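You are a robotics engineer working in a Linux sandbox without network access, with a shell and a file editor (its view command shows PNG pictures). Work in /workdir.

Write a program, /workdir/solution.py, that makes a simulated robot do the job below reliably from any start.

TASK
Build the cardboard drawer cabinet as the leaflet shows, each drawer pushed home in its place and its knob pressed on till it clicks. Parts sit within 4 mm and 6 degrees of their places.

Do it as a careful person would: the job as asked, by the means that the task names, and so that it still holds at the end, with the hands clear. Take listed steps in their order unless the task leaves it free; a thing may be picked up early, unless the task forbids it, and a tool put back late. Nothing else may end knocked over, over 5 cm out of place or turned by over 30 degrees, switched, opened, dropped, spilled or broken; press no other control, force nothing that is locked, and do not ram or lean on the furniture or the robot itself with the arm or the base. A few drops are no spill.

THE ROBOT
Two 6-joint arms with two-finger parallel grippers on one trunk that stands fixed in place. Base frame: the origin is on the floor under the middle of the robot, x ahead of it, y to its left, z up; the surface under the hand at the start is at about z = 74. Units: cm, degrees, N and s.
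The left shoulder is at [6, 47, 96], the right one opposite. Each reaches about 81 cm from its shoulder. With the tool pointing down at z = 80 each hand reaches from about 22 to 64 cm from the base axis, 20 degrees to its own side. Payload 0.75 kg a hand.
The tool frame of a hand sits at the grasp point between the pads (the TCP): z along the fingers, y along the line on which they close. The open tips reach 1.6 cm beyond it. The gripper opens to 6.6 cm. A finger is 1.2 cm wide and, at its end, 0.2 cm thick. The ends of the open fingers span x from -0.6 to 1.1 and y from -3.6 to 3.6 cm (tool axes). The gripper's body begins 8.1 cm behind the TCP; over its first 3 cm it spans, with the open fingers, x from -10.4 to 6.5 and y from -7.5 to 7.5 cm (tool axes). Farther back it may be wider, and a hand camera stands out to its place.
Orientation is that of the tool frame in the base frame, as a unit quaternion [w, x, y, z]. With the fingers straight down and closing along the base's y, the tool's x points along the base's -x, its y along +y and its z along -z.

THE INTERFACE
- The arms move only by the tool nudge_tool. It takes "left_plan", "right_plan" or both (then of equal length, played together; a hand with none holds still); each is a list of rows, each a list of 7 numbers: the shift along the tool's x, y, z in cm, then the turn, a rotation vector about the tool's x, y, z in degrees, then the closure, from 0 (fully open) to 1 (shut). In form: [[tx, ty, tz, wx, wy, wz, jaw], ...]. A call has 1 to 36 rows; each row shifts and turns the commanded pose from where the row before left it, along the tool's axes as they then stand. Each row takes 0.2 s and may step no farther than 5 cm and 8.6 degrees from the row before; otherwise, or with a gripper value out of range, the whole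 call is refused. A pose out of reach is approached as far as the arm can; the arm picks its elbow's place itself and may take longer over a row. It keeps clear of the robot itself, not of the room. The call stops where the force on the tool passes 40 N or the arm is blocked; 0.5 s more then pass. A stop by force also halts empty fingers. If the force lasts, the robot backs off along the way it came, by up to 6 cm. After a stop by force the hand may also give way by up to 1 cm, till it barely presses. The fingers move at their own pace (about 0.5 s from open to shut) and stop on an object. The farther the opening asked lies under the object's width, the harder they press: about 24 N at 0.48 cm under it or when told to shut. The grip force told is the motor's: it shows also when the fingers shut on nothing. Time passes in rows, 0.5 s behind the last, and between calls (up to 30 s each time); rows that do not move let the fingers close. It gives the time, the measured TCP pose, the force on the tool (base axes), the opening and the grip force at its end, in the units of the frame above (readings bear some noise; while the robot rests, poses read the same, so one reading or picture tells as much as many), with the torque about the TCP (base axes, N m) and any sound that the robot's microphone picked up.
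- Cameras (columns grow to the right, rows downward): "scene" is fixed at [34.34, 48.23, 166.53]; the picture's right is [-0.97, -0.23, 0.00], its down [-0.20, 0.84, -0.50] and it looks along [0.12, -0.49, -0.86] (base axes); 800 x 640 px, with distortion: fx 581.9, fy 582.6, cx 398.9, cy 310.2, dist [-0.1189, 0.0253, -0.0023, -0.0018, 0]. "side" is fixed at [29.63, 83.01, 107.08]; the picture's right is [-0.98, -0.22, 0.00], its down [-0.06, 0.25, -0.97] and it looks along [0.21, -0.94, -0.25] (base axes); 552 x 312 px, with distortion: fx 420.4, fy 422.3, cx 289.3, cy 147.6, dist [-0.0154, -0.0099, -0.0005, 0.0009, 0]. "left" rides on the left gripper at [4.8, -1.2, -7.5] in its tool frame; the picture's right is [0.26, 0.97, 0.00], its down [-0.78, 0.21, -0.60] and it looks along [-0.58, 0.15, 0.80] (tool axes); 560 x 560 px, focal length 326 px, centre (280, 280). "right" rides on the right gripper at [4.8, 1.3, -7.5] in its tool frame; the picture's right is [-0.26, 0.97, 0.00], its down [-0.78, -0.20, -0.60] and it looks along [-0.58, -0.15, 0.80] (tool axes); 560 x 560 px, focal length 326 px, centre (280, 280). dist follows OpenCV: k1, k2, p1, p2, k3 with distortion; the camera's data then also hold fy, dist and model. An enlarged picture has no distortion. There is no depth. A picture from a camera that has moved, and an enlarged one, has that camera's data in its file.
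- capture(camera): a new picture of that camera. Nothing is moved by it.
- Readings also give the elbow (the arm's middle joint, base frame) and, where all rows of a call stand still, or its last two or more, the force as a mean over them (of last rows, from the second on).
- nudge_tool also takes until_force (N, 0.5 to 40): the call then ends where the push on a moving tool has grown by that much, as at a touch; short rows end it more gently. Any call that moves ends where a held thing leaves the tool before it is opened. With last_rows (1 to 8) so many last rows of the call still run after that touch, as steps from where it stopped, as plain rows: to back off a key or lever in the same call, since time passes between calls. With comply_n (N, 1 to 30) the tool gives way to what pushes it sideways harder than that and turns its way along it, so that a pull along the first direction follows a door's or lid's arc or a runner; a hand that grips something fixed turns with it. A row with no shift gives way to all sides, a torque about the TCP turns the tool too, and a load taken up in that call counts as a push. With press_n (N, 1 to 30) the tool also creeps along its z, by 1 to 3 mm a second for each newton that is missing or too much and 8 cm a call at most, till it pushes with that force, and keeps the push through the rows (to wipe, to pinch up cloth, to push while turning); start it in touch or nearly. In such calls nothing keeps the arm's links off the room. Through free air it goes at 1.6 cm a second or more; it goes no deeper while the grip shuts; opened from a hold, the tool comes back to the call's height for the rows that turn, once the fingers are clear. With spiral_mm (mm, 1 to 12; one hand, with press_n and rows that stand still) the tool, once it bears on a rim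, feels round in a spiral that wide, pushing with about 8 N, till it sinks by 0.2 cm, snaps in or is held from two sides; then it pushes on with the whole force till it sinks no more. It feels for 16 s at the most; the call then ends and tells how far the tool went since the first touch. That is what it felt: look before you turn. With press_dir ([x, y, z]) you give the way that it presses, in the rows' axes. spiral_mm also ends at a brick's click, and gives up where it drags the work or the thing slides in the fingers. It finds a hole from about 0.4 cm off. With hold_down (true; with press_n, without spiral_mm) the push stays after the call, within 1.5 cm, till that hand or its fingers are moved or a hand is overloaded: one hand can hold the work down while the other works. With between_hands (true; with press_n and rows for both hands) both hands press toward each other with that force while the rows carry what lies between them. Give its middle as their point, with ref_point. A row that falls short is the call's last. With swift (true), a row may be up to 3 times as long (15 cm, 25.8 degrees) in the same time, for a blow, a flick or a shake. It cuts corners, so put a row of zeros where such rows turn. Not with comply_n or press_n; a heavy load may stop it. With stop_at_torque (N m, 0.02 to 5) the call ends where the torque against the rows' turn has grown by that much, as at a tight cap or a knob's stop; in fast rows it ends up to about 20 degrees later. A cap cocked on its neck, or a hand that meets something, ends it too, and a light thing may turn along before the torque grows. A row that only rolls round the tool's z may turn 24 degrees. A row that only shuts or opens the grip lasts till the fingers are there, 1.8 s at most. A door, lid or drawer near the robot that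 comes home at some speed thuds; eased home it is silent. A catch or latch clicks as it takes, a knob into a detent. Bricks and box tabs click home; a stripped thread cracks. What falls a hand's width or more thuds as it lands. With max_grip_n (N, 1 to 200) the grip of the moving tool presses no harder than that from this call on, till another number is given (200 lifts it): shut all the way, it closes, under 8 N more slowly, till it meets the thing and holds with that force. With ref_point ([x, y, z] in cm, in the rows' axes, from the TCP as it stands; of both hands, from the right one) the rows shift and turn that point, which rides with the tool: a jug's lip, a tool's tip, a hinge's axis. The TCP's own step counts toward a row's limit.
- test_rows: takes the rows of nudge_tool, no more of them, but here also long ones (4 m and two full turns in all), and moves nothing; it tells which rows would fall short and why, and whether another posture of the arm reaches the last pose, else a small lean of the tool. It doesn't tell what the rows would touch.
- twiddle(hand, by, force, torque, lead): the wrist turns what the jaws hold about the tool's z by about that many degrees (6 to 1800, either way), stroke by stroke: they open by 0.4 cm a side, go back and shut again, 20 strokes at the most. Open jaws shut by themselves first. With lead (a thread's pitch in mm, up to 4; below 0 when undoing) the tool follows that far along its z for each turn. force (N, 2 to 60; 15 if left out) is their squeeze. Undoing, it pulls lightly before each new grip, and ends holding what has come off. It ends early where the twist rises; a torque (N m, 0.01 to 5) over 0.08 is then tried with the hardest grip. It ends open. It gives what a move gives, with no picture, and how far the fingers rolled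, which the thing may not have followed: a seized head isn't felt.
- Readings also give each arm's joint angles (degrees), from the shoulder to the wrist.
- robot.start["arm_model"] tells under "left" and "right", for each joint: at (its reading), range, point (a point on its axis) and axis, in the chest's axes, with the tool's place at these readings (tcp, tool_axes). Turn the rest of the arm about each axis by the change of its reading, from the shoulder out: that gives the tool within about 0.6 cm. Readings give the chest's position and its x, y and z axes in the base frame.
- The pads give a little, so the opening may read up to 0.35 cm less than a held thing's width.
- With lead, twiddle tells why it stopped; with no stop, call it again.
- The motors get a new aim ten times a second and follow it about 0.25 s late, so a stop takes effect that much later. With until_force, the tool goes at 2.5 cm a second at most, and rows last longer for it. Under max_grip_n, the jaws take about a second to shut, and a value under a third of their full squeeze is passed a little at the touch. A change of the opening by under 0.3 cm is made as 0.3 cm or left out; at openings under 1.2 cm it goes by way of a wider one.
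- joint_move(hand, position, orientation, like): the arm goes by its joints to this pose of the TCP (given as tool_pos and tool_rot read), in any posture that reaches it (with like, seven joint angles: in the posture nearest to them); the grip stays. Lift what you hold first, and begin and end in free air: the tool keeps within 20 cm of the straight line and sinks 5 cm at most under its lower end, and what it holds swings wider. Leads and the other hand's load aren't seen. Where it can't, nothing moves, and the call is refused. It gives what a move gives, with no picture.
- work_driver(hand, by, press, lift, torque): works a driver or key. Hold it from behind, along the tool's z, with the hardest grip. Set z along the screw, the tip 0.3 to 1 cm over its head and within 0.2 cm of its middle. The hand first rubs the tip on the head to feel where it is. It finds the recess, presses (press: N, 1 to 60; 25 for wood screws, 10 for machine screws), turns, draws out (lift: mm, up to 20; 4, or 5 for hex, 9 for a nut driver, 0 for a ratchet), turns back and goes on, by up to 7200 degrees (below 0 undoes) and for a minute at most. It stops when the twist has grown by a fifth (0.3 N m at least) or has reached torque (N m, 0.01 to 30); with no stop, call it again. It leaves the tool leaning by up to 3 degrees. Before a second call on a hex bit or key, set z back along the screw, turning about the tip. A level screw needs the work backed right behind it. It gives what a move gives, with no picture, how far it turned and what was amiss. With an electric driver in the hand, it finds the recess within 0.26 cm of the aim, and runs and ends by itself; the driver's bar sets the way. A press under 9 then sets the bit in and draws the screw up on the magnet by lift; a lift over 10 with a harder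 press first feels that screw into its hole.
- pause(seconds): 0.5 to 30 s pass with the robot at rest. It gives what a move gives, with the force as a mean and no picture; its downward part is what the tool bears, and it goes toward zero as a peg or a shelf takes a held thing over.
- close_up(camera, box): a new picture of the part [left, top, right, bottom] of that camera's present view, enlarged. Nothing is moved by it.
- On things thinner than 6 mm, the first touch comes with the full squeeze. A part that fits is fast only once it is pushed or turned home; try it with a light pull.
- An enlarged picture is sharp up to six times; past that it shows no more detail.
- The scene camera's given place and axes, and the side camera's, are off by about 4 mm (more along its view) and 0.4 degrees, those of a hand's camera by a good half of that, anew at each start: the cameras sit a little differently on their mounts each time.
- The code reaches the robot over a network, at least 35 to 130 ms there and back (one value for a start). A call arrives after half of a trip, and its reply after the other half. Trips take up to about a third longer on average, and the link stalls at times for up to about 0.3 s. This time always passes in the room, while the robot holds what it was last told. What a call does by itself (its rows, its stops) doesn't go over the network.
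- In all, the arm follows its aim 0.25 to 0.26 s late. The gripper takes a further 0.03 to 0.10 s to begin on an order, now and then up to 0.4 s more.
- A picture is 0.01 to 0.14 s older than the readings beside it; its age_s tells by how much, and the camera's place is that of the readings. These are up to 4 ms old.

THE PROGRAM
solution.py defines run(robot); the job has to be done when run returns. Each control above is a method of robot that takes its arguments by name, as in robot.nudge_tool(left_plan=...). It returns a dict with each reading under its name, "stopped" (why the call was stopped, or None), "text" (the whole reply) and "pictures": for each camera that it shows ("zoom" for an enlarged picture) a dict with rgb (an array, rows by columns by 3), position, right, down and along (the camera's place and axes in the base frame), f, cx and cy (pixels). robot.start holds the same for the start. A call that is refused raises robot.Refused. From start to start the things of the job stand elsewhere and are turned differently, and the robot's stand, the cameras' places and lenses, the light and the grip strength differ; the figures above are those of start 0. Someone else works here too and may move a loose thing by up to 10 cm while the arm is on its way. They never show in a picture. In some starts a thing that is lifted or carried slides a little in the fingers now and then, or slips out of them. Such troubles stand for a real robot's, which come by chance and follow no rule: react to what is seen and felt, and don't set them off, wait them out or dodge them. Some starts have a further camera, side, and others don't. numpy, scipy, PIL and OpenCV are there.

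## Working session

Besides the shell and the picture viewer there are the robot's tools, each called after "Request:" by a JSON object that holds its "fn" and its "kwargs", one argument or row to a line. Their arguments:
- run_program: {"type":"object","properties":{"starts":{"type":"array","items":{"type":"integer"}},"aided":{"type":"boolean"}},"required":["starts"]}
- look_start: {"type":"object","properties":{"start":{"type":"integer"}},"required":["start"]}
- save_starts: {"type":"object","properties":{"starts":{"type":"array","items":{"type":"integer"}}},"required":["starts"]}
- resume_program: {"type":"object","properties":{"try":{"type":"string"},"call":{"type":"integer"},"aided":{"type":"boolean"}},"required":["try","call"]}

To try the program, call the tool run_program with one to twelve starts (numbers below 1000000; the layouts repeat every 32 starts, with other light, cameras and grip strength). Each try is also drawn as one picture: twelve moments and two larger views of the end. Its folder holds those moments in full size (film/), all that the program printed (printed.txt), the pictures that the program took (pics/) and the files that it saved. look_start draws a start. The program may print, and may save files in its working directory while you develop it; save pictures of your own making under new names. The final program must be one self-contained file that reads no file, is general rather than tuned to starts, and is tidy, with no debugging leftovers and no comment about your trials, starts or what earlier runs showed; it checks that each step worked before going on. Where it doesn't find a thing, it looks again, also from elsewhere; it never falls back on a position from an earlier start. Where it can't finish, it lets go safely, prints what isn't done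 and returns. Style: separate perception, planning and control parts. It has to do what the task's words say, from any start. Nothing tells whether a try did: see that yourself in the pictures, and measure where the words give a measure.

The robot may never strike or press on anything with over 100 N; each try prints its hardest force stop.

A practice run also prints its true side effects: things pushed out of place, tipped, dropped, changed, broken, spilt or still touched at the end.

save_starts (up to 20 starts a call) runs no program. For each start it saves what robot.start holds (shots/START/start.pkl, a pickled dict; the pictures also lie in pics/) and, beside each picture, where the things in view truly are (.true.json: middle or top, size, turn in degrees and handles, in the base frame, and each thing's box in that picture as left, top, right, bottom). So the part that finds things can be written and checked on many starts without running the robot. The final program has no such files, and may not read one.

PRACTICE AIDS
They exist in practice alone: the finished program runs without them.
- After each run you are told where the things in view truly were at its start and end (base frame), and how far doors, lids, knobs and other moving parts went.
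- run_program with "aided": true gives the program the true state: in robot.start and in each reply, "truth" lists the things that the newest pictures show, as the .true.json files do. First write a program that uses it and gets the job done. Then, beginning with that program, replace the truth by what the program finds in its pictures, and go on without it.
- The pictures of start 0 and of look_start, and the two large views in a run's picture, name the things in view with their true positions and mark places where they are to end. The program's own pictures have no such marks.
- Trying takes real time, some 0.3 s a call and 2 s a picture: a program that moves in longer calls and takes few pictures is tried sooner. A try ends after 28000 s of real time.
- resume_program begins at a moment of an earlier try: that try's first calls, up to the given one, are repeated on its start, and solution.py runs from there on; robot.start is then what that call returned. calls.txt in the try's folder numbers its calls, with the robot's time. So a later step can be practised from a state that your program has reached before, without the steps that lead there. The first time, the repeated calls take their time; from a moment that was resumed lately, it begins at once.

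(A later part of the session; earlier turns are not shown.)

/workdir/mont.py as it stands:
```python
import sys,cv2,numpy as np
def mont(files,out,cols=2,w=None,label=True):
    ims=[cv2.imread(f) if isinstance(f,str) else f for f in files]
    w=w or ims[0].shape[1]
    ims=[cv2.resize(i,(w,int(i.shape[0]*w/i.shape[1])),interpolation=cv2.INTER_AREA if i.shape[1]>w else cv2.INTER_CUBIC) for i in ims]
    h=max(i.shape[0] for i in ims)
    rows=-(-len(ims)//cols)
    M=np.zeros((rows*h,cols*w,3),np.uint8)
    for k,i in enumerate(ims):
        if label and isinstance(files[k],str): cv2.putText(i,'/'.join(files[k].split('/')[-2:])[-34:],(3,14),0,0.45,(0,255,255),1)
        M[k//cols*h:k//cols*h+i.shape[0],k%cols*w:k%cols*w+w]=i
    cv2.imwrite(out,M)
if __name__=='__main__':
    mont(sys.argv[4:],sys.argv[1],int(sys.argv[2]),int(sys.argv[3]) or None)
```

```bash
cd /workdir; cat src/e_search.py; sed -n 130,297p src/d_belief.py; cat dev/t31.py
```

```text
from d_belief import *  # dev

# =============================================================================
# Perception, part 3: the bare table
# =============================================================================


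def is_teal(tones):
    return (tones[..., 1] < -0.13) & (tones[..., 1] > -0.58) & (np.abs(tones[..., 2]) < 0.2)


class Table:
    """A map of where the table's top is known to be bare."""

    CELL, CORNER, SIZE = 0.5, np.array([10.0, -80.0]), (140, 300)

    def __init__(self):
        self.cells = np.moveaxis(np.indices(self.SIZE), 0, -1) * self.CELL + self.CORNER
        self.bare = np.zeros(self.SIZE, bool)
        self.right = -60.0

    def take(self, views):
        """Marks what the views show of the table's own colour."""
        for view in views:
            points = apply(inverse(view.pose), np.pad(self.cells, ((0, 0), (0, 0), (0, 1)), constant_values=TABLE_TOP))
            pixels = view.project(points).astype(np.float32)
            seen = is_teal(cv2.remap(view.level(0), pixels, None, cv2.INTER_LINEAR)) & view.inside(pixels) & (points[..., 2] > 5)
            self.bare |= ndimage.binary_opening(seen, iterations=2)
        self.right = min(self.right, self.cells[0, self.bare.sum(0) > 20, 1].min(initial=0))

    def clip(self, area):
        """The part of an area that lies over the table, as far as that has been seen."""
        xs, ys = self.cells[self.bare.sum(1) > 20, 0, 0], self.cells[0, self.bare.sum(0) > 8, 1]
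        return np.clip(area, (xs[0] - 1, ys[0] - 1), (xs[-1] + 1, ys[-1] + 1)) if len(xs) and len(ys) else area

    def uncover(self, shape, T):
        """Takes the table to be bare under a part that rests on it, and in the shade along its sides."""
        under = self.footprint(shape, T)
        self.bare |= ndimage.binary_dilation(under, iterations=5) & ndimage.binary_closing(self.bare | under, iterations=4)

    def index(self, points):
        return tuple(np.clip(np.rint((points[..., :2] - self.CORNER) / self.CELL).astype(int), 0, np.array(self.SIZE) - 1).T)

    def is_bare(self, points):
        return self.bare[self.index(points)]

    def footprint(self, shape, T):
        mask = np.zeros(self.SIZE, np.uint8)
        cv2.fillConvexPoly(mask, cv2.convexHull(np.column_stack(self.index(apply(T, shape.vertices))[::-1]).astype(np.int32)), 1)
        return mask > 0

    def room_at(self, obstacles):
        """For each cell how far it is from anything but bare table."""
        free = self.bare.copy()
        for shape, T in obstacles:
            free &= ~self.footprint(shape, T)
        return ndimage.distance_transform_edt(free) * self.CELL

    def free_spots(self, room, radius):
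        """A few spots within reach that are well apart, the roomiest first."""
        good = (room > radius) & (self.cells[..., 0] < 62) & (np.abs(self.cells[..., 1]) < 55)
        spots = []
        for spot in self.cells[good][np.argsort(-room[good], kind="stable")]:
            if all(np.linalg.norm(spot - other) > 6 for other in spots):
                spots.append(spot)
        return spots[:14]


GOOD_SUPPORT, GOOD_COLOUR, FEWEST_POINTS = 0.3, 0.3, 20


def colour_miss(seen, paints):
    """How deep in shade a paint would be to look as bright as the seen tone, and by how many spreads its hue then differs."""
    shade = np.log(paints.mean(-1) / np.maximum(np.exp(seen[..., 0]) - 12, 4))
    wanted = shaded(paints, shade)[..., 1:]
    scatter = 0.05 + 0.04 * shade.clip(0, 1) + 0.07 * np.linalg.norm(wanted, axis=-1)
    return shade, np.linalg.norm(seen[..., 1:] - wanted, axis=-1) / scatter, scatter


def likeness(seen, paints):
    """From 0 to 1, how well tones agree with paints in any light or shade. Deep shade between brown parts makes any of them browner."""
    shade, miss, _ = colour_miss(seen, paints)
    browned = (shade > 1.2) & (paints[..., 0] > 1.2 * paints[..., 2]) & (seen[..., 1:] > 0.7 * shaded(paints, shade)[..., 1:]).all(-1)
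    bell = np.exp(-0.5 * ((miss / 1.8) ** 2 + (np.minimum(shade + 0.45, 0) / 0.25) ** 2 + (np.maximum(shade - 1.9, 0) / 0.4) ** 2))
    return np.maximum(bell, 0.6 * browned)


def in_the_way(shape, T, bodies):
    """Those of the bodies (camera axes) that may show in front of, behind or beside the shape."""
    def cone(shape, T):
        middle = apply(T, shape.middle)
        return unit(middle), math.asin(shape.radius / np.linalg.norm(middle)) if shape.radius < np.linalg.norm(middle) else math.pi

    axis, width = cone(shape, T)
    cones = [cone(*body) for body in bodies]
    return [body for body, (other, angle) in zip(bodies, cones) if math.acos(np.clip(axis @ other, -1, 1)) < width + angle + 0.03]


def colour_agreement(view, shape, T, blockers):
    """How well the picture has the shape's paints where the shape would show; the worst paint counts."""
    corners = view.project(apply(T, shape.vertices))
    low, high = corners.min(0).clip(0, view.size - 1), corners.max(0).clip(0, view.size - 1)
    pixels = np.stack(np.meshgrid(*np.linspace(low, high, 32).T), axis=-1).reshape(-1, 2)
    rays, back = view.rays(pixels), inverse(T)
    reach, plane = shape.cast(back[:3, 3], rays @ back[:3, :3].T)
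    shows = np.flatnonzero(np.isfinite(reach) & shape.plain[plane])
    shows = shows[~hidden(rays[shows] * reach[shows, None], blockers)]
    if len(shows) < 8:
        return 0.5
    paints = shape.paints[plane[shows]]
    agreement = likeness(view.level(0)[tuple(pixels[shows].astype(int).T[::-1])], paints)
    _, group, sizes = np.unique(paints[:, 1], return_inverse=True, return_counts=True)
    return float(1 - ((sizes - np.bincount(group, agreement)) / np.maximum(sizes, 25)).max())
        travel, self.last = np.abs(self.arm.q - self.last).sum(), self.arm.q
        kept = math.exp(-travel / (90 * DEG))
        self.local = blend(np.eye(4), self.local, kept)
        self.belief.fade(self.columns, kept, (1 - kept**2) * self.WANDER)
        self.belief.fade(self.parent.columns, 1.0, np.eye(6) * min(travel, 2.0) * (0.015 * DEG) ** 2)

    @property
    def angles(self):
        return self.arm.q + self.parent.offsets

    def reading_for(self, T, like):
        """What the joints have to read for the true tool to be at T."""
        return self.arm.kinematics.nearest(T @ inverse(self.local), like + self.parent.offsets) - self.parent.offsets

    def bodies(self):
        return self.arm.kinematics.bodies(self.angles, self.arm.opening)


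class Thing(Node):
    """A part of the kit. It lies loose, is held (its parent is a hand) or is built in (it has a place, and its parent is what it sits on).
    A firm part is measured as a piece of its parent's shape. Misses are looks in a row, and fumbles are grips, that did not find it.
    Give is how far a hand may brush the surroundings of a part that lies awkwardly."""

    def __init__(self, belief, kind, T, covariance):
        super().__init__(belief, None, T, covariance)
        self.kind, self.shape, self.place, self.firm = kind, kind.shape, None, False
        self.certain, self.slot, self.misses, self.fumbles, self.give = True, None, 0, 0, 0.0

    def shift_by(self, move, added):
        """Takes the thing to lie at a pose that is given in its own axes."""
        self.reset(self.parent, self.local @ move, carried(self.belief.covariance[self.columns, self.columns], move) + added)

    def detach(self, parent, covariance):
        """Leaves the thing where it is, but from now on with another parent."""
        self.reset(parent, self.pose if parent is None else inverse(parent.pose) @ self.pose, covariance)

    @property
    def middle(self):
        return apply(self.pose, self.shape.middle)

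    @property
    def loose(self):
        return self.place is None and not isinstance(self.parent, Hand)


def resting_doubt(kind, T, sideways, yaw, height=0.05, tilt=0.3):
    """The covariance for a part that rests at T."""
    level = pose(apply(T, kind.shape.middle))
    return carried(spread((sideways, sideways, height), (tilt, tilt, yaw)), inverse(level) @ T)


def grip_doubt(thing, slide, swing, skew=0.8):
    """The covariance for a held part: it may slide and swing between the pads, but hardly skew."""
    return carried(spread((slide, 0.04, slide), (skew, swing, skew)), pose(-FINGERTIP) @ thing.local)


def play_of(thing):
    """The covariance for a part in its place: the back can lean in its slot, and the others can slide."""
    if thing.kind is BACK:
        return carried(spread((0.05, 0.02, 0.01), (2.5, 0.03, 0.1)), shift(0, -BACK_LINE, -LOWER_FLOOR) @ thing.local)
    if thing.kind in (DECK, ROOF):
        return spread((0.05, 0.2, 0.02), (0.1, 0.1, 0.2))
    return carried(spread((0.1, 0.25, 0.02), (0.1, 0.1, 1.0)), pose(-thing.shape.middle))


def leeway_of(thing):
    """How far a part may have been pushed in its place; the deck and the roof give way with the back."""
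    return 4 * play_of(thing) + spread((0, 0.7 * (thing.kind in (DECK, ROOF)), 0), 0)


def offset_of(thing):
    """How far a part's middle lies from its place."""
    return ((thing.local - thing.place.pose) @ pose(thing.shape.middle))[:3, 3]


def protrusion(drawer):
    """How far a drawer stands out, together with the part that it sits on."""
    return -offset_of(drawer)[1] - (min(offset_of(drawer.parent)[1], 0) if drawer.parent.place else 0)


class World:
    """All that is believed: hands, cameras, parts and the table."""

    def __init__(self, arms, start):
        self.belief = Belief()
        self.hands = {side: Hand(self.belief, arm) for side, arm in arms.items()}
        self.cameras, self.mounts, self.lenses = {}, {}, {}
        for name, picture in start["pictures"].items():
            view = self.lenses[name] = View(picture, name, [])
            if name in self.hands:
                self.mounts[name] = inverse(arms[name].read) @ view.given
                self.cameras[name] = Node(self.belief, self.hands[name], self.mounts[name], spread((0.17, 0.17, 0.25), 0.3))
            else:
                self.cameras[name] = Node(self.belief, None, view.given, spread((0.45, 0.45, 0.9), 0.45))
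        self.things, self.plinth, self.table = [], None, None
        self.last_seen, self.lost, self.phantoms = {}, [], []

    def add(self, kind, T, covariance):
        self.things.append(Thing(self.belief, kind, T, covariance))
        if kind is PLINTH:
            self.plinth = self.things[-1]
        return self.things[-1]

    def forget(self, thing):
        """Drops a part that is not where it was believed to be. What only looks like it there is a phantom."""
        self.last_seen.setdefault(thing.kind, thing.pose)
        if thing.fumbles > 1:
            self.phantoms.append((thing.shape, thing.pose))
        if isinstance(thing.parent, Hand):
            thing.parent.load = None
        self.things.remove(thing)
        self.lost.append(thing.kind)

    def loose(self, kind=None):
        return [thing for thing in self.things if thing.loose and kind in (None, thing.kind)]

    def held(self):
        return [hand.load for hand in self.hands.values() if hand.load is not None]

    def missing(self):
        """The kinds of all parts whose whereabouts are not known."""
        kinds = [PLINTH] + [place.kind for place in LEAFLET]
        for thing in self.things:
            kinds.remove(thing.kind)
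        return kinds

    def built(self):
        return [thing for thing in self.things if thing.place is not None]

    def frame(self):
        """The parts of the cabinet's frame that can move a little on the plinth."""
        return [thing for thing in self.built() if thing.kind in (BACK, DECK, ROOF)]

    def landmarks(self):
        """Points that move if the cabinet is shoved or racked."""
        corners = apply(self.plinth.pose, np.array([10 * X, -10 * X]))
        return np.vstack([corners, *(thing.middle for thing in self.frame() if thing.kind is not BACK)])

    def racking(self):
        """How far the roof lies off its place."""
        roof = self.part_at("roof")
        return 0.0 if roof is None else np.linalg.norm(offset_of(roof)[:2])

    def part_at(self, name):
        return next((thing for thing in self.built() if thing.place.name == name), None)

    def host_of(self, place):
        return self.plinth if place.host is None else self.part_at(place.host.name)

    def firm_on(self, host):
        return [thing for thing in self.things if thing.firm and thing.parent is host]

    def rebuild(self):
        """Gives each part the shape that it makes with the firm parts on it."""
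        for host in self.things:
            firm = [solid.placed(thing.local) for thing in self.firm_on(host) for solid in thing.shape.solids]
            host.shape = Shape(host.kind.shape.solids + firm) if firm else host.kind.shape

    def jostle(self, things):
        """Allows for the cabinet having been touched: it may have slid, and its frame and these parts may have moved within their play."""
        self.plinth.loosen(resting_doubt(PLINTH, self.plinth.pose, 0.1, 0.5, 0, 0))
        for thing in self.built():
            if thing in self.frame() or thing in things:
                thing.reset(thing.parent, thing.local, play_of(thing))

    def obstacles(self, without=()):
        """Each part's own shape and pose."""
        return [(thing.kind.shape, thing.pose) for thing in self.things if thing not in without]
from rm import *
import time
run,f,kindname=sys.argv[1:4]
eyes,views,thing,lw=restore(run,f)
w=eyes.world
kind={k.name:k for k in [M.DECK,M.WALL,M.ROOF,M.BACK,M.KNOB,M.PLINTH,*M.DRAWERS.values()]}[kindname]
print([(v.n,v.camera) for v in views], 'clip',w.table.clip(M.WORK_AREA).tolist())
for v in views: v.pose=w.cameras[v.camera].pose if v.camera in eyes.fixed else v.pose
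S=M.Search(views,w.obstacles()+w.phantoms)
ver=M.Search.verify
def v2(self,model,T):
    r=ver(self,model,T); print('  guess',M.apply(T,model.shape.middle).round(1),'up',T[2,:3].round(1),'->',M.apply(r.pose,model.shape.middle).round(1),'up',r.pose[2,:3].round(2),'merit %.1f'%r.merit,r.good,getattr(r,'support',''),getattr(r,'colour','')); return r
M.Search.verify=v2
t=time.time(); f=S.find(kind,*w.table.clip(M.WORK_AREA)); print(None if f is None else (M.apply(f.pose,kind.shape.middle),f.merit),time.time()-t)
```

```bash
cd /workdir/dev; cat rm.py; OMP_NUM_THREADS=1 python t31.py 034_start10 088 wall; cd ..; grep -n "SETBACK\|^==" runs/034_start31/log.txt | cut -c1-140 | sed -n 14,60p
```

```text
"""replay a saved measure: rm.py run file"""
import sys,glob,json; sys.path.insert(0,'/workdir/dev'); sys.path.insert(0,'/workdir/src')
import hooks, l_job as M, numpy as np, cv2
def pics(run): return [p for p in sorted(glob.glob('/workdir/runs/%s/pics/*.png'%run),key=lambda p:int(p.split('/')[-1].split('_')[0])) if '/000_' not in p]
def restore(run,f,first=1):
    f=glob.glob('/workdir/runs/%s/m/%s*'%(run,f))[0]
    eyes,views,thing,lw=hooks.load(M,None,f); P=pics(run)
    for v in views: v.rgb=np.ascontiguousarray(cv2.imread(P[v.n-first])[:,:,::-1])
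    return eyes,views,thing,lw
[(88, 'scene')] clip [[23.5, -68.0], [71.0, 51.0]]
  guess [38.4  8.6 74.7] up [1. 0. 0.] -> [38.2  9.  74.9] up [ 1.   -0.03  0.03] merit 16.2 False  
  guess [38.5  8.7 74.7] up [1. 0. 0.] -> [38.2  9.  74.9] up [ 1.    0.03 -0.03] merit 16.1 False  
  guess [49.5 10.2 74.7] up [1. 0. 0.] -> [49.4 10.4 74.7] up [0.98 0.15 0.14] merit 10.0 True  
  guess [49.4 14.1 74.6] up [1. 0. 0.] -> [49.3 14.3 74.7] up [0.98 0.15 0.12] merit 7.3 True  
  guess [49.7  9.8 74.3] up [1. 0. 0.] -> [49.6 10.2 74.4] up [ 0.98 -0.15 -0.14] merit 9.5 True  
(array([49.41, 10.4 , 74.72]), np.float64(9.96041595519242)) 0.4997522830963135
1105:== roof t=592 call=468 real=1635
1137:!! SETBACK the right hand does not see the roof t=642 call=492
1140:== roof t=642 call=492 real=1721
1274:== blue drawer t=714 call=556 real=1856
1443:== push blue drawer home t=771 call=609 real=1977
1543:== green drawer t=806 call=632 real=2035
1721:== push green drawer home t=897 call=705 real=2237
1829:== red drawer t=923 call=729 real=2288
2012:== push red drawer home t=983 call=780 real=2428
2126:== yellow drawer t=1011 call=806 real=2505
2132:!! SETBACK the yellow drawer does not lie as it seemed to t=1021 call=809
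2135:== yellow drawer t=1021 call=809 real=2519
2147:!! SETBACK the right hand shut to 4.1 cm on the yellow drawer t=1036 call=820
2150:== yellow drawer t=1036 call=820 real=2545
2162:!! SETBACK the right hand shut to 4.1 cm on the yellow drawer t=1055 call=830
2165:== yellow drawer t=1055 call=830 real=2578
2177:!! SETBACK the right hand shut to 4.1 cm on the yellow drawer t=1075 call=842
2180:== yellow drawer t=1075 call=842 real=2612
2192:!! SETBACK the right hand shut to 4.1 cm on the yellow drawer t=1089 call=852
2195:== yellow drawer t=1089 call=852 real=2639
2208:!! SETBACK the right hand shut to 4.2 cm on the yellow drawer t=1109 call=865
2211:== yellow drawer t=1109 call=865 real=2668
2225:!! SETBACK the right hand shut to 4.1 cm on the yellow drawer t=1129 call=876
2228:== yellow drawer t=1129 call=876 real=2695
2242:!! SETBACK the right hand shut to 4.2 cm on the yellow drawer t=1145 call=888
```

```bash
cd /workdir; cat src/b_parts.py
```

```text
from a_geometry import *  # dev

# =============================================================================
# The kit and the robot's hands: shapes, grasps and the leaflet's steps
# The cabinet's axes: x to the right as seen from its front, y to its back, z up.
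# =============================================================================

WOOD, CARD, DRAWER_CARD = (208, 184, 146), (146, 114, 76), (192, 165, 124)
WHITE, ORANGE, TEAL, DARK = (213, 214, 216), (190, 140, 98), (90, 126, 113), (38, 38, 40)
FRONTS = {"blue": (46, 93, 187), "green": (57, 139, 75), "red": (182, 53, 48), "yellow": (232, 191, 44), "white": WHITE}

TABLE_TOP, TRAY_TOP = 74.0, 74.6
FULL_OPENING, EMPTY, FINGERTIP = 6.6, 0.1, np.array([0.3, 0.0, 1.57])
LOWER_FLOOR, UPPER_FLOOR, WALL_HEIGHT = 2.0, 8.2, 5.6
LOWER_WALLS, UPPER_WALLS = (-9.6, 0.0, 9.6), (-9.6, -3.2, 3.2, 9.6)
RAIL_SPAN, BACK_LINE, DECK_SHIFT, RACK_PITCH = (-4.535, 3.63), 4.48, -0.74, 3.9
PEG_LENGTH, KNOB_LENGTH = 0.72, 1.9
GENTLY = 4.0
HALF_TURNS = [np.eye(4), turn(X, 180), turn(Y, 180), turn(Z, 180)]


def finger_tips(opening):
    """The tapered ends of both fingers."""
    solids = []
    for s in (-1, 1):
        y = opening / 2 + 0.05
        tip = [(-0.17, s * y, 1.57), (0.82, s * y, 1.57), (0.82, s * (y + 0.08), 1.57), (-0.17, s * (y + 0.08), 1.57)]
        root = [(-2.05, s * (y + 0.5), -3.86), (1.9, s * (y + 0.5), -3.86), (2.03, s * (y + 2.08), -3.86), (-2.05, s * (y + 2.08), -3.86)]
        solids.append(loft([tip, root], DARK))
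    return solids


@functools.lru_cache(maxsize=200)
def hand_shape(opening):
    """A hand without its own small camera."""
    roots = [box((-2.6, 2.9), (s * (opening / 2 + 0.45), s * (opening / 2 + 2.7)), (-8.1, -3.8), DARK) for s in (-1, 1)]
    body = [box((-2.8, 2.8), (-7.5, 7.5), (-11, -8.1), DARK), box((-3, 3), (-3, 3), (-23, -11), DARK), box((-10.8, -3), (-2.4, 2.4), (-14.5, -9), DARK)]
    return Shape(finger_tips(opening) + roots + body)


CAMERA_SHAPE = Shape([box((2.8, 6.6), (-2.5, 2.5), (-9.8, -6.9), DARK)])
LINK_SHAPE = Shape([box((-3.4, 3.4), (-3.4, 3.4), (-3, 33), DARK)])


@functools.lru_cache(maxsize=200)
def hand_balls(side, opening):
    """Balls (x, y, z, radius) that enclose a hand; those far from the tips carry a safety margin."""
    balls = []
    for z in (1.45, 1.1, 0.7, 0.2, -0.4, -1.1, -1.9, -2.8, -3.8, -5.0, -6.3, -7.5):
        back = min(1.57 - z, 6.2)
        inner, radius = opening / 2 + 0.06 * back, 0.11 + 0.155 * back
        low, high = -0.4 - 0.34 * back + radius, 0.9 + 0.2 * back + 0.9 * (z < -4) - radius
        balls += [(x, s * (inner + radius), z, radius) for x in np.linspace(low, high, 4 if z > 0 else 3) for s in (-1, 1)]
    body = [(x, y, -9.55, 1.75) for x in (-1.3, 1.3) for y in np.linspace(-6.1, 6.1, 6)]
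    body += [(0, 0, -13, 3.0), (0, 0, -16.5, 3.4), (0, 0, -20, 4.0), (-5, 0, -13, 1.8)]
    body += [(x, y, z, 1.8) for x, z in ((-7.1, -11.9), (-9.2, -11.0)) for y in (-1, 1)]
    across = 1.25 if side == "right" else -1.25
    body += [(5.3, across, -8.2, 1.3), (3.6, across, -9, 1.0)]
    return np.vstack([balls, np.array(body) + [0, 0, 0, 0.6]])


@dataclass(eq=False)
class Grasp:
    """The tool's pose in a part's axes, the width between the fingers, their opening before, and how poor a choice it is."""

    pose: np.ndarray
    width: float
    opening: float
    cost: float
    squeeze: float = 200.0


def pinches(tip, closing, approach, tilts, width, cost=0.0, gap=0.9, rise=0.0, squeeze=200.0, by_corner=False):
    """Grasps with the fingertips at a point and the hand swung about the closing line.
    Tilted tips are lifted off a floor by rise, or have their lower corner at the point."""
    grasps = []
    for tilt, way in itertools.product(tilts, (1, -1)):
        point = np.array(tip) - approach * rise * abs(math.sin(tilt * DEG))
        T = frame(point, rotation(closing * tilt * DEG) @ approach, way * closing)
        T = T @ pose(-FINGERTIP - by_corner * np.clip(1.3 * T[:3, 0] @ approach, -0.45, 0.45) * X)
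        grasps.append(Grasp(T, width, min(width + 2 * gap, FULL_OPENING), cost + (tilt / 60) ** 2, squeeze))
    return grasps


class Model:
    """A thing to look for: its shape, the sides that can point up when it rests, and the moves after which it looks much the same."""

    def __init__(self, name, solids, ups, lookalikes=()):
        self.name, self.shape = name, Shape(solids)
        self.rests = [self.resting(unit(up)) for up in ups]
        self.stable_rests = [rest for rest in self.rests if np.ptp(apply(rest, self.shape.vertices)[:, :2], axis=0).min() > 1.0]
        self.lookalikes = [pose(self.shape.middle) @ move @ pose(-self.shape.middle) for move in lookalikes]
        points = np.concatenate([np.linspace(a, b, 2 + int(np.linalg.norm(b - a))) for a, b in self.shape.ends])
        self.points = points[np.unique(np.round(points / 0.9), axis=0, return_index=True)[1]]

    def resting(self, up):
        """The pose in which it rests over the origin of a level top."""
        T = inverse(frame(self.shape.middle, up, Y if abs(up[1]) < 0.8 else np.cross(up, X)))
        return shift(z=-apply(T, self.shape.vertices)[:, 2].min()) @ T


class Rack(Model):
    """Panels as they stand in their holders; each slot is a kind with its pose."""

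    def __init__(self, slots, lookalikes=()):
        super().__init__("rack", [solid.placed(T) for kind, T in slots for solid in kind.shape.solids], [Z], lookalikes)
        self.slots = slots


class Kind(Model):
    """A sort of part, with its grasps, the turns that leave it the same, and the side that tells it from its look-alikes."""

    def __init__(self, name, solids, grasps, ups, lookalikes=(), telling=Z, symmetries=(np.eye(4),)):
        super().__init__(name, solids, ups, lookalikes)
        self.telling, self.symmetries = telling, list(symmetries)
        self.grasps = [replace(g, pose=S @ g.pose) for g in grasps if self.leaves_room(g) for S in self.symmetries]
        distinct = np.unique([np.round(g.pose, 2).ravel() + 0.0 for g in self.grasps], axis=0, return_index=True)[1]
        self.grasps = [self.grasps[i] for i in sorted(distinct)]
        self.grasp_poses = np.array([g.pose for g in self.grasps])
        self.grasp_costs = np.array([g.cost for g in self.grasps])
        twins = [np.abs((inverse(S) @ self.grasp_poses)[:, None] - self.grasp_poses).sum((2, 3)).argmin(1) for S in self.symmetries]
        self.twins = {grasp: [(S, self.grasps[twin[i]]) for S, twin in zip(self.symmetries, twins)] for i, grasp in enumerate(self.grasps)}

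    def leaves_room(self, grasp):
        balls = hand_balls("right", grasp.opening)
        return np.all(self.shape.clearance(apply(grasp.pose, balls[:, :3])) > balls[:, 3] - 0.05)


def rail(inner, outward, base, height, axis, span):
    """A strip beside a slot, chamfered toward it; a height below 0 hangs down."""
    top, outer = base + height, inner + 0.41 * outward
    outline = [(inner, base), (outer, base), (outer, top), (outer - 0.17 * outward, top), (inner, top - math.copysign(0.38, height))]
    return prism(outline, axis, span, WOOD)


def slots(middles, base, height, axis=1, span=RAIL_SPAN):
    return [rail(middle + 0.335 * s, s, base, height, axis, span) for middle in middles for s in (-1, 1)]


def wall_slots(middles, floor):
    return slots(middles, floor, 1.1) + [rail(-5.045, -1, floor, 0.84, 0, (x - 0.3, x + 0.3)) for x in middles]


def plinth_kind():
    solids = [box((-10.6, 10.6), (-5.655, 5.655), (0.3, LOWER_FLOOR), WOOD), *wall_slots(LOWER_WALLS, LOWER_FLOOR)]
    solids.append(rail(BACK_LINE + 0.335, 1, LOWER_FLOOR, 1.41, 0, (-10, 10)))
    for s in (-1, 1):
        solids.append(rail(BACK_LINE - 0.335, -1, LOWER_FLOOR, 1.41, 0, (1.3 * s, 8.28 * s)))
        solids.append(rail(10 * s, s, LOWER_FLOOR, 1.1, 1, (BACK_LINE - 0.3, BACK_LINE + 0.3)))
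    return Kind("plinth", solids, pinches((0, 0.1, LOWER_FLOOR + 0.08), X, -Z, range(-40, 41, 10), 1.49, rise=0.7), [Z], [turn(Z, 180)])


def panel_kind(name, length, height, places):
    """A wall or the back: x across its thickness, y along it."""
    grasps = []
    for y in places:
        grasps += pinches((0, y, height / 2 - 1.9), X, -Z, range(-60, 61, 15), 0.6, 0.25 * y)
    grasps += pinches((0, length / 2 - 2.2, 0), X, -Y, (-30, 0, 30), 0.6, 1.0)
    if height < FULL_OPENING - 0.6:
        grasps += [g for y in (0, 2.4) for g in pinches((-0.18, y, 0), Z, -X, (-15, 0, 15), height, 2 + 0.3 * y, rise=0.5, squeeze=GENTLY)]
    solids = [fluted(box((-0.3, 0.3), (-length / 2, length / 2), (-height / 2, height / 2), CARD), 2)]
    return Kind(name, solids, grasps, [Z, X], symmetries=HALF_TURNS)


def deck_kind():
    solids = [fluted(box((-10.5, 10.5), (DECK_SHIFT - 4.8, DECK_SHIFT + 4.8), (0, 0.6), CARD), 1), *wall_slots(UPPER_WALLS, 0.6), *slots(LOWER_WALLS, 0, -0.7)]
    grasps = []
    for x in UPPER_WALLS:
        grasps += pinches((x, DECK_SHIFT, 0.68), X, -Z, range(-45, 46, 15), 1.49, 0.5 * abs(x) - 1.6, rise=0.7)
    for x in LOWER_WALLS:
        grasps += pinches((x, DECK_SHIFT, -0.08), X, Z, (-20, 0, 20), 1.49, 1 + 0.3 * abs(x), rise=0.7)
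    for s in (-1, 1):
        grasps += [g for x in (-6.4, 6.4) for g in pinches((x, DECK_SHIFT + 2.8 * s, 0.3), Z, -s * Y, (-30, 0, 30), 0.6, 2.0)]
    return Kind("deck", solids, grasps, [Z, -Z], [turn(Z, 180)])


def roof_kind():
    solids = [fluted(box((-10.6, 10.6), (-5.66, 5.66), (0, 0.6), CARD, ends=WHITE), 1), box((-4.14, 4.14), (-0.67, 0.67), (1.6, 2.65), ORANGE)]
    solids += [box((2.53 * s, 3.46 * s), (-0.53, 0.53), (0.6, 1.6), ORANGE) for s in (-1, 1)]
    solids += slots(UPPER_WALLS, 0, -0.7) + slots([BACK_LINE], 0, -0.7, 0, (-10, 10))
    grasps = pinches((0, 0, 1.45), Y, -Z, range(-60, 61, 10), 1.34)
    for s in (-1, 1):
        grasps += pinches((3.2 * s, -0.5, -0.08), X, Z, (-20, 0, 20), 1.49, 2.0, rise=0.7)
        grasps += pinches((6.4 * s, -3.6, 0.3), Z, Y, (-30, 0, 30), 0.6, 2.5)
    return Kind("roof", solids, grasps, [Z, (0, 0.35, -1), (0, -0.35, -1)], [turn(Z, 180)], -Z)


def drawer_kind(colour, width):
    """A drawer's origin is at the foot of its peg."""
    half, body = width / 2, width / 2 - 0.47
    rear = [(body, 8.1), (body - 0.3, 8.4), (0.3 - body, 8.4), (-body, 8.1)]
    solids = [box((-half, half), (0, 0.34), (-2.58, 2.58), FRONTS[colour]), prism([(-body, 0.34), (body, 0.34), *rear], 2, (-2.6, -2.35), DRAWER_CARD)]
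    solids += [box((s * body, s * (body - 0.25)), (0.34, 8.1), (-2.35, 1.8), DRAWER_CARD) for s in (-1, 1)]
    solids += [prism(rear, 2, (-2.6, 1.8), DRAWER_CARD), lathe([(0.24, 0), (0.24, 0.58), (0.16, PEG_LENGTH)], ORANGE, 10).placed(turn(X, 90))]
    grasps = []
    for roll in range(-60, 91, 30):
        grasps += pinches((0, -0.1, 0), rotation(Y * roll * DEG) @ X, Y, (-40, -30, -15, 0, 15, 30, 40), 0.48, abs(roll) / 150, gap=0.7, by_corner=True)
    grasps += [g for x in (0, -0.3 * width, 0.3 * width) for g in pinches((x, 0.17, 0.9), Y, -Z, (-30, 0, 30), 0.34, 2.0, gap=0.7)]
    grasps += pinches((0, 8.25, 0.2), Y, -Z, (-30, 0, 30), 0.3, 2.0, gap=0.7)
    for s in (-1, 1):
        grasps += pinches((s * (body - 0.125), 4.2, 0.2), X, -Z, range(-45, 46, 15), 0.25, 1.5, gap=0.7)
        grasps += pinches((s * (body - 1.6), 4.2, -0.4), Z, -s * X, range(-45, 46, 15), 4.4, 4.0, squeeze=GENTLY)
    if width < FULL_OPENING - 0.6:
        for tip, approach in (((0, 4.2, -0.6), Z), ((0, 4.2, -0.2), -Z), ((0, 6.2, -0.4), -Y)):
            grasps += pinches(tip, X, approach, range(-45, 46, 15), 2 * body, 4.0, squeeze=GENTLY)
    lookalikes = [turn(Y, angle) for angle in ((90, 180, 270) if width < FULL_OPENING else (180,))]
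    return Kind(colour + " drawer", solids, grasps, [-Y, Z, (0, -0.1, -1), (1, -0.06, 0), (-1, -0.06, 0)], lookalikes)


def knob_kind():
    """A knob's origin is at the mouth of its hole."""
    solids = [lathe([(0.625, 0), (0.625, 0.93)], ORANGE, 16), lathe([(0.88, 0.93), (0.88, 1.65), (0.8, 1.82), (0.625, KNOB_LENGTH)], ORANGE, 16)]
    grasps = []
    for tilt in range(0, 136, 15):
        approach = rotation(X * tilt * DEG) @ -Z
        grasps += pinches(1.3 * Z + 0.55 * approach, X, approach, [0], 1.72, (tilt / 60) ** 2, gap=0.7)
    for tilt in (90, 135, 180):
        approach = rotation(X * tilt * DEG) @ -Z
        grasps += pinches(0.3 * Z + 0.4 * approach, X, approach, [0], 1.22, 2.0, gap=0.7)
    grasps += pinches(KNOB_LENGTH / 2 * Z + 0.3 * X, Z, X, [0], KNOB_LENGTH, 3.0, gap=0.7)
    return Kind("knob", solids, grasps, [Z, -Z, Y], [turn(X, 180)], X, [turn(Z, a) for a in range(0, 360, 30)])


PLINTH, DECK, ROOF, KNOB = plinth_kind(), deck_kind(), roof_kind(), knob_kind()
WALL, BACK = panel_kind("wall", 9.0, WALL_HEIGHT, (0, 1.7, 3.3)), panel_kind("back", 19.8, 11.8, (0, 2.5, 5))
DRAWERS = {colour: drawer_kind(colour, 8.7 if colour in ("blue", "green") else 5.5) for colour in FRONTS}
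RACKED = [(WALL, shift(RACK_PITCH * n, 0, WALL_HEIGHT / 2)) for n in range(-3, 4)] + [(BACK, shift(0, 10, 5.9) @ turn(Z, 90))]
RACK = Rack(RACKED, [shift(RACK_PITCH), shift(-RACK_PITCH)])


@dataclass(eq=False)
class Place:
    """Where a part belongs, in the axes of the part that it sits on (the host; None for the plinth).
    Each entry is a way in, as shifts from that pose: where it begins, where to look, the last point in free air, and where the hand lets go."""

    name: str
    kind: Kind
    pose: np.ndarray
    entries: list
    host: "Place" = None

    @property
    def host_pose(self):
        """The host's pose on the plinth."""
        return np.eye(4) if self.host is None else self.host.host_pose @ self.host.pose

    def sweep(self):
        """Points (the host's axes) that the part passes in free air on its way in."""
        shifts = np.concatenate([np.linspace(a, b, 4) for a, b in itertools.pairwise(self.entries[0][:3])])
        return (apply(self.pose, self.kind.points) + shifts[:, None]).reshape(-1, 3)


def leaflet():
    """The places in the order of the leaflet's steps."""
    def walls(level, xs, floor, host):
        entry = [(0, -2.5, 7.0), (0, -0.6, 2.8), (0, -0.08, 1.6), (0, -0.08, 0)]
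        return [Place(f"{level} wall {n + 1}", WALL, shift(x, -0.42, floor + WALL_HEIGHT / 2), [entry], host) for n, x in enumerate(xs)]

    def drawer(colour, x, floor, host):
        entries = [[(0, -11.5, 2.5), (0, -10.4, 0.5), (0, -9.5, 0.4), (0, -short, 0.03)] for short in (2.8, 3.9)]
        return Place(colour + " drawer", DRAWERS[colour], shift(x, RAIL_SPAN[0] - 0.34, floor + 2.6), entries, host)

    back = Place("back", BACK, shift(0, BACK_LINE, LOWER_FLOOR + 5.9) @ turn(Z, 90), [[(0, 0, 5.5), (0, 0, 3.0), (0, 0, 1.8), (0, 0, 0)]])
    deck = Place("deck", DECK, shift(z=UPPER_FLOOR - 0.6), [[(0, -3.0, 5.0), (0, -0.7, 2.3), (0, -0.03, 1.1), (0, -0.03, 0)]])
    roof = Place("roof", ROOF, shift(z=UPPER_FLOOR + WALL_HEIGHT), [[(0, 0, 4.5), (0, 0, 2.3), (0, 0, 1.1), (0, -0.05, 0)]])
    drawers = [drawer(colour, x, LOWER_FLOOR, None) for colour, x in (("blue", -4.8), ("green", 4.8))]
    drawers += [drawer(colour, x, 0.6, deck) for colour, x in (("red", -6.4), ("yellow", 0), ("white", 6.4))]
    entry = [(0, -5.0, 1.0), (0, -2.4, 0), (0, -PEG_LENGTH - 0.35, 0), (0, 0, 0)]
    knobs = [Place(colour + " knob", KNOB, turn(X, 90), [entry], host) for colour, host in zip(FRONTS, drawers)]
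    return [back, *walls("lower", LOWER_WALLS, LOWER_FLOOR, None), deck, *walls("upper", UPPER_WALLS, 0.6, deck), roof, *drawers, *knobs]


LEAFLET = leaflet()
TOWS = [g for x in LOWER_WALLS for g in pinches((x, -0.4, LOWER_FLOOR + 0.08), X, -Z, range(-50, 51, 10), 1.49, rise=0.7)]
PUSHES = pinches((0, 0, 0), X, Y, range(-60, 61, 10), 2.8, gap=0, rise=0.55)
KNOB_PUSHES = pinches((0, -KNOB_LENGTH, 0), X, Y, range(-50, 51, 10), 0.0, gap=0, by_corner=True)
APRONS = [Shape([box((-11, 11), (-depth, -5), (0, 0.1), DARK)]) for depth in (26, 18)]
HOLDING_SPOTS = np.array([(x, y, 0.6) for x in (-8.8, -6.4, -3.2, 0, 3.2, 6.4, 8.8) for y in (-3.6, 2.8)])
```

```bash
cd /workdir; sed -n 2120,2165p runs/034_start31/log.txt | cut -c1-200; grep -n "yellow" runs/034_start31/log.txt | cut -c1-150 | head -40
```

```text
   #386 right red drawer s0.62 n186 c0.88 ok [-0.1  -0.11  0.1 ] [-0.2 -0.7  0.2]
   #387 scene red drawer s0.71 n93 c0.87 ok [0.05 0.03 0.02] [-0.2 -0.1  0.3]
   #388 side red drawer s0.61 n75 c0.87 ok [-0.06  0.05 -0.05] [-0.2 -0.1  0.3]
    built at [-6.52 -5.07  3.29]
  TRUTH plinth [48.3, -2.9, 75.7] -100.0 wall[ 9.5 -0.6 11. ] y-1 t0; wall[ 3.2 -0.4 11. ] y-1 t1; wall[-3.2 -0.4 11. ] y-1 t1; wall[-9.6 -0.4 11. ] y-1 t1; wall[ 9.6 -0.7  4.8] y0 t180; wall[-0.  -0.
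  BELIEF green[ 0.06 -0.06  0.13] red[-0.11 -0.2   0.1 ] roof[-0.06 -0.06 -0.02] deck[ 0.02  0.04 -0.01] back[-0.03 -0.02 -0.02] blue[-0.01 -0.1   0.13]
== yellow drawer t=1011 call=806 real=2505
 clear_way yellow drawer yellow drawer t=1011 call=806 real=2505
  route pick r w4.40 tilt18 c4.1 | hand over r w4.40 tilt14 c0.2,l w0.48 tilt90 c0.2F[34. -3. 93.] | fit l w0.48 tilt75 c0.7F 0.8s
 pick yellow drawer  t=1011 call=806 real=2506
   #389 right yellow drawer s0.54 n292 c0.84 ok [-0.07  0.04  0.08] [-0.  -0.4 -0.1]
   #389 right yellow drawer s0.56 n471 c0.66 ok [ 0.4  -0.01  0.55] [-0.8  1.7  0.2]
!! SETBACK the yellow drawer does not lie as it seemed to t=1021 call=809
  TRUTH plinth [48.3, -2.9, 75.7] -100.0 wall[ 9.5 -0.6 11. ] y-1 t0; wall[ 3.2 -0.4 11. ] y-1 t1; wall[-3.2 -0.4 11. ] y-1 t1; wall[-9.6 -0.4 11. ] y-1 t1; wall[ 9.6 -0.7  4.8] y0 t180; wall[-0.  -0.
  BELIEF green[ 0.06 -0.06  0.13] red[-0.11 -0.2   0.1 ] roof[-0.06 -0.06 -0.02] deck[ 0.02  0.04 -0.01] back[-0.03 -0.02 -0.02] blue[-0.01 -0.11  0.13]
== yellow drawer t=1021 call=809 real=2519
 visit  t=1021 call=809 real=2519
   #390 right yellow drawer s0.69 n257 c0.70 ok [ 0.01  0.   -0.04] [-0.1 -0.5 -0.4]
   #390 right knob s0.52 n75 c0.82 ok [ 0.03  0.32 -0.55] [2.8 0.7 0.8]
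 clear_way yellow drawer yellow drawer t=1024 call=811 real=2523
  route pick r w4.56 tilt2 c4.1 | hand over r w4.56 tilt45 c0.3,l w0.48 tilt60 c0.3[37.  9. 96.] | fit l w0.48 tilt75 c0.7F 1.0s
 pick yellow drawer  t=1024 call=811 real=2524
   #391 right yellow drawer s0.56 n368 c0.79 ok [0.   0.08 0.19] [ 1.   0.1 -0.2]
    settle 0.08 -> 0.08 in 0
   #392 right yellow drawer s0.48 n419 c0.78 ok [-0.02  0.04  0.04] [ 0.3 -0.2 -0.2]
    settle 0.19 -> 0.14 in 1
  close_on right yellow drawer  t=1031 call=817 real=2535
!! SETBACK the right hand shut to 4.1 cm on the yellow drawer t=1036 call=820
  TRUTH plinth [48.3, -2.9, 75.7] -100.0 wall[ 9.5 -0.6 11. ] y-1 t0; wall[ 3.2 -0.4 11. ] y-1 t1; wall[-3.2 -0.4 11. ] y-1 t1; wall[-9.6 -0.4 11. ] y-1 t1; wall[ 9.6 -0.7  4.8] y0 t180; wall[-0.  -0.
  BELIEF green[ 0.06 -0.06  0.13] red[-0.11 -0.2   0.1 ] roof[-0.06 -0.06 -0.02] deck[ 0.02  0.04 -0.01] back[-0.03 -0.02 -0.02] blue[-0.01 -0.11  0.13]
== yellow drawer t=1036 call=820 real=2545
 visit  t=1036 call=820 real=2545
   #393 right yellow drawer s0.70 n257 c0.77 ok [ 0.24 -0.02 -0.03] [-0.  -0.1 -0.2]
   #393 right knob s0.60 n69 c0.75 ok [ 0.27  0.25 -0.58] [0.7 0.6 0.2]
 clear_way yellow drawer yellow drawer t=1038 call=822 real=2550
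  route pick r w4.56 tilt18 c4.2 | hand over r w4.56 tilt100 c0.3F,l w0.48 tilt46 c0.3[ 42.  -4. 104.] | fit l w0.48 tilt75 c0.7F 1.1s
 pick yellow drawer  t=1038 call=822 real=2551
   #394 right yellow drawer s0.53 n340 c0.53 ok [ 0.17 -0.1   0.21] [ 0.7 -0.5  0. ]
    settle 0.13 -> 0.13 in 0
   #395 right yellow drawer s0.54 n367 c0.70 ok [-0.01  0.03 -0.02] [ 0.1 -0.6  0.1]
    settle 0.07 -> 0.07 in 0
  close_on right yellow drawer  t=1050 call=827 real=2570
!! SETBACK the right hand shut to 4.1 cm on the yellow drawer t=1055 call=830
  TRUTH plinth [48.3, -2.9, 75.7] -100.0 wall[ 9.5 -0.6 11. ] y-1 t0; wall[ 3.2 -0.4 11. ] y-1 t1; wall[-3.2 -0.4 11. ] y-1 t1; wall[-9.6 -0.4 11. ] y-1 t1; wall[ 9.6 -0.7  4.8] y0 t180; wall[-0.  -0.
  BELIEF green[ 0.06 -0.06  0.13] red[-0.11 -0.2   0.1 ] roof[-0.06 -0.06 -0.02] deck[ 0.03  0.04 -0.01] back[-0.03 -0.02 -0.02] blue[-0.01 -0.1   0.13]
== yellow drawer t=1055 call=830 real=2578
18:  found yellow drawer [ 43.9 -56.5  76.6] margin 6
19:   #1 scene yellow drawer wide s0.68 n239 c0.53 ok [ 0.13 -0.1  -0.08] [-0.2 -0.1  0.2]
20:   #2 scene yellow drawer wide s0.67 n199 c0.47 ok [-0.05 -0.01 -0.08] [ 0.5  0.4 -0.5]
103:   #16 right yellow drawer s0.69 n303 c0.58 ok [-0.08 -0.07  0.13] [-0.4  0.   0.2]
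2126:== yellow drawer t=1011 call=806 real=2505
2127: clear_way yellow drawer yellow drawer t=1011 call=806 real=2505
2129: pick yellow drawer  t=1011 call=806 real=2506
2130:   #389 right yellow drawer s0.54 n292 c0.84 ok [-0.07  0.04  0.08] [-0.  -0.4 -0.1]
2131:   #389 right yellow drawer s0.56 n471 c0.66 ok [ 0.4  -0.01  0.55] [-0.8  1.7  0.2]
2132:!! SETBACK the yellow drawer does not lie as it seemed to t=1021 call=809
2135:== yellow drawer t=1021 call=809 real=2519
2137:   #390 right yellow drawer s0.69 n257 c0.70 ok [ 0.01  0.   -0.04] [-0.1 -0.5 -0.4]
2139: clear_way yellow drawer yellow drawer t=1024 call=811 real=2523
2141: pick yellow drawer  t=1024 call=811 real=2524
2142:   #391 right yellow drawer s0.56 n368 c0.79 ok [0.   0.08 0.19] [ 1.   0.1 -0.2]
2144:   #392 right yellow drawer s0.48 n419 c0.78 ok [-0.02  0.04  0.04] [ 0.3 -0.2 -0.2]
2146:  close_on right yellow drawer  t=1031 call=817 real=2535
2147:!! SETBACK the right hand shut to 4.1 cm on the yellow drawer t=1036 call=820
2150:== yellow drawer t=1036 call=820 real=2545
2152:   #393 right yellow drawer s0.70 n257 c0.77 ok [ 0.24 -0.02 -0.03] [-0.  -0.1 -0.2]
2154: clear_way yellow drawer yellow drawer t=1038 call=822 real=2550
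2156: pick yellow drawer  t=1038 call=822 real=2551
2157:   #394 right yellow drawer s0.53 n340 c0.53 ok [ 0.17 -0.1   0.21] [ 0.7 -0.5  0. ]
2159:   #395 right yellow drawer s0.54 n367 c0.70 ok [-0.01  0.03 -0.02] [ 0.1 -0.6  0.1]
2161:  close_on right yellow drawer  t=1050 call=827 real=2570
2162:!! SETBACK the right hand shut to 4.1 cm on the yellow drawer t=1055 call=830
2165:== yellow drawer t=1055 call=830 real=2578
2167:   #396 right yellow drawer s0.71 n360 c0.65 ok [ 0.24 -0.04 -0.25] [0.3 0.5 0.3]
2169: clear_way yellow drawer yellow drawer t=1057 call=832 real=2582
2171: pick yellow drawer  t=1057 call=832 real=2582
2172:   #397 right yellow drawer s0.51 n399 c0.44 ok [0.15 0.07 0.33] [ 0.  -0.1  0.1]
2174:   #398 right yellow drawer s0.48 n454 c0.71 ok [ 0.05 -0.07 -0.2 ] [-0.6  0.3  0.1]
2176:  close_on right yellow drawer  t=1070 call=839 real=2603
2177:!! SETBACK the right hand shut to 4.1 cm on the yellow drawer t=1075 call=842
2180:== yellow drawer t=1075 call=842 real=2612
2182:   #399 right yellow drawer s0.70 n260 c0.74 ok [ 0.02 -0.12 -0.12] [-0.1 -0.1 -0.1]
2184: clear_way yellow drawer yellow drawer t=1077 call=844 real=2618
2186: pick yellow drawer  t=1077 call=844 real=2619
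2187:   #400 right yellow drawer s0.52 n360 c0.62 ok [0.06 0.05 0.08] [0.7 0.  0. ]
2189:   #401 right yellow drawer s0.52 n405 c0.58 ok [ 0.03 -0.02  0.02] [ 0.5 -0.   0.2]
```

```bash
cd /workdir; r=runs/034_start31/o; python mont.py v/m.png 3 520 $r/016.jpg $r/389.jpg $r/390.jpg $r/391.jpg $r/392.jpg $r/396.jpg; grep -h "shut .* of [45]\.\|shut to [3-6]\." runs/0[2-3]*/log.txt | awk '{ if ($1=="shut") print $2,$4; else print "X",$8,$12,$13}' | sort | uniq -c
```

```text
      1 4.17 4.40
      1 4.19 4.40
      1 4.20 4.40
      1 5.58 5.60
      1 X 4.1 white drawer
      5 X 4.1 yellow drawer
      2 X 4.2 yellow drawer
      1 X 4.4 wall t=322
      1 X 5.9 wall t=632
```

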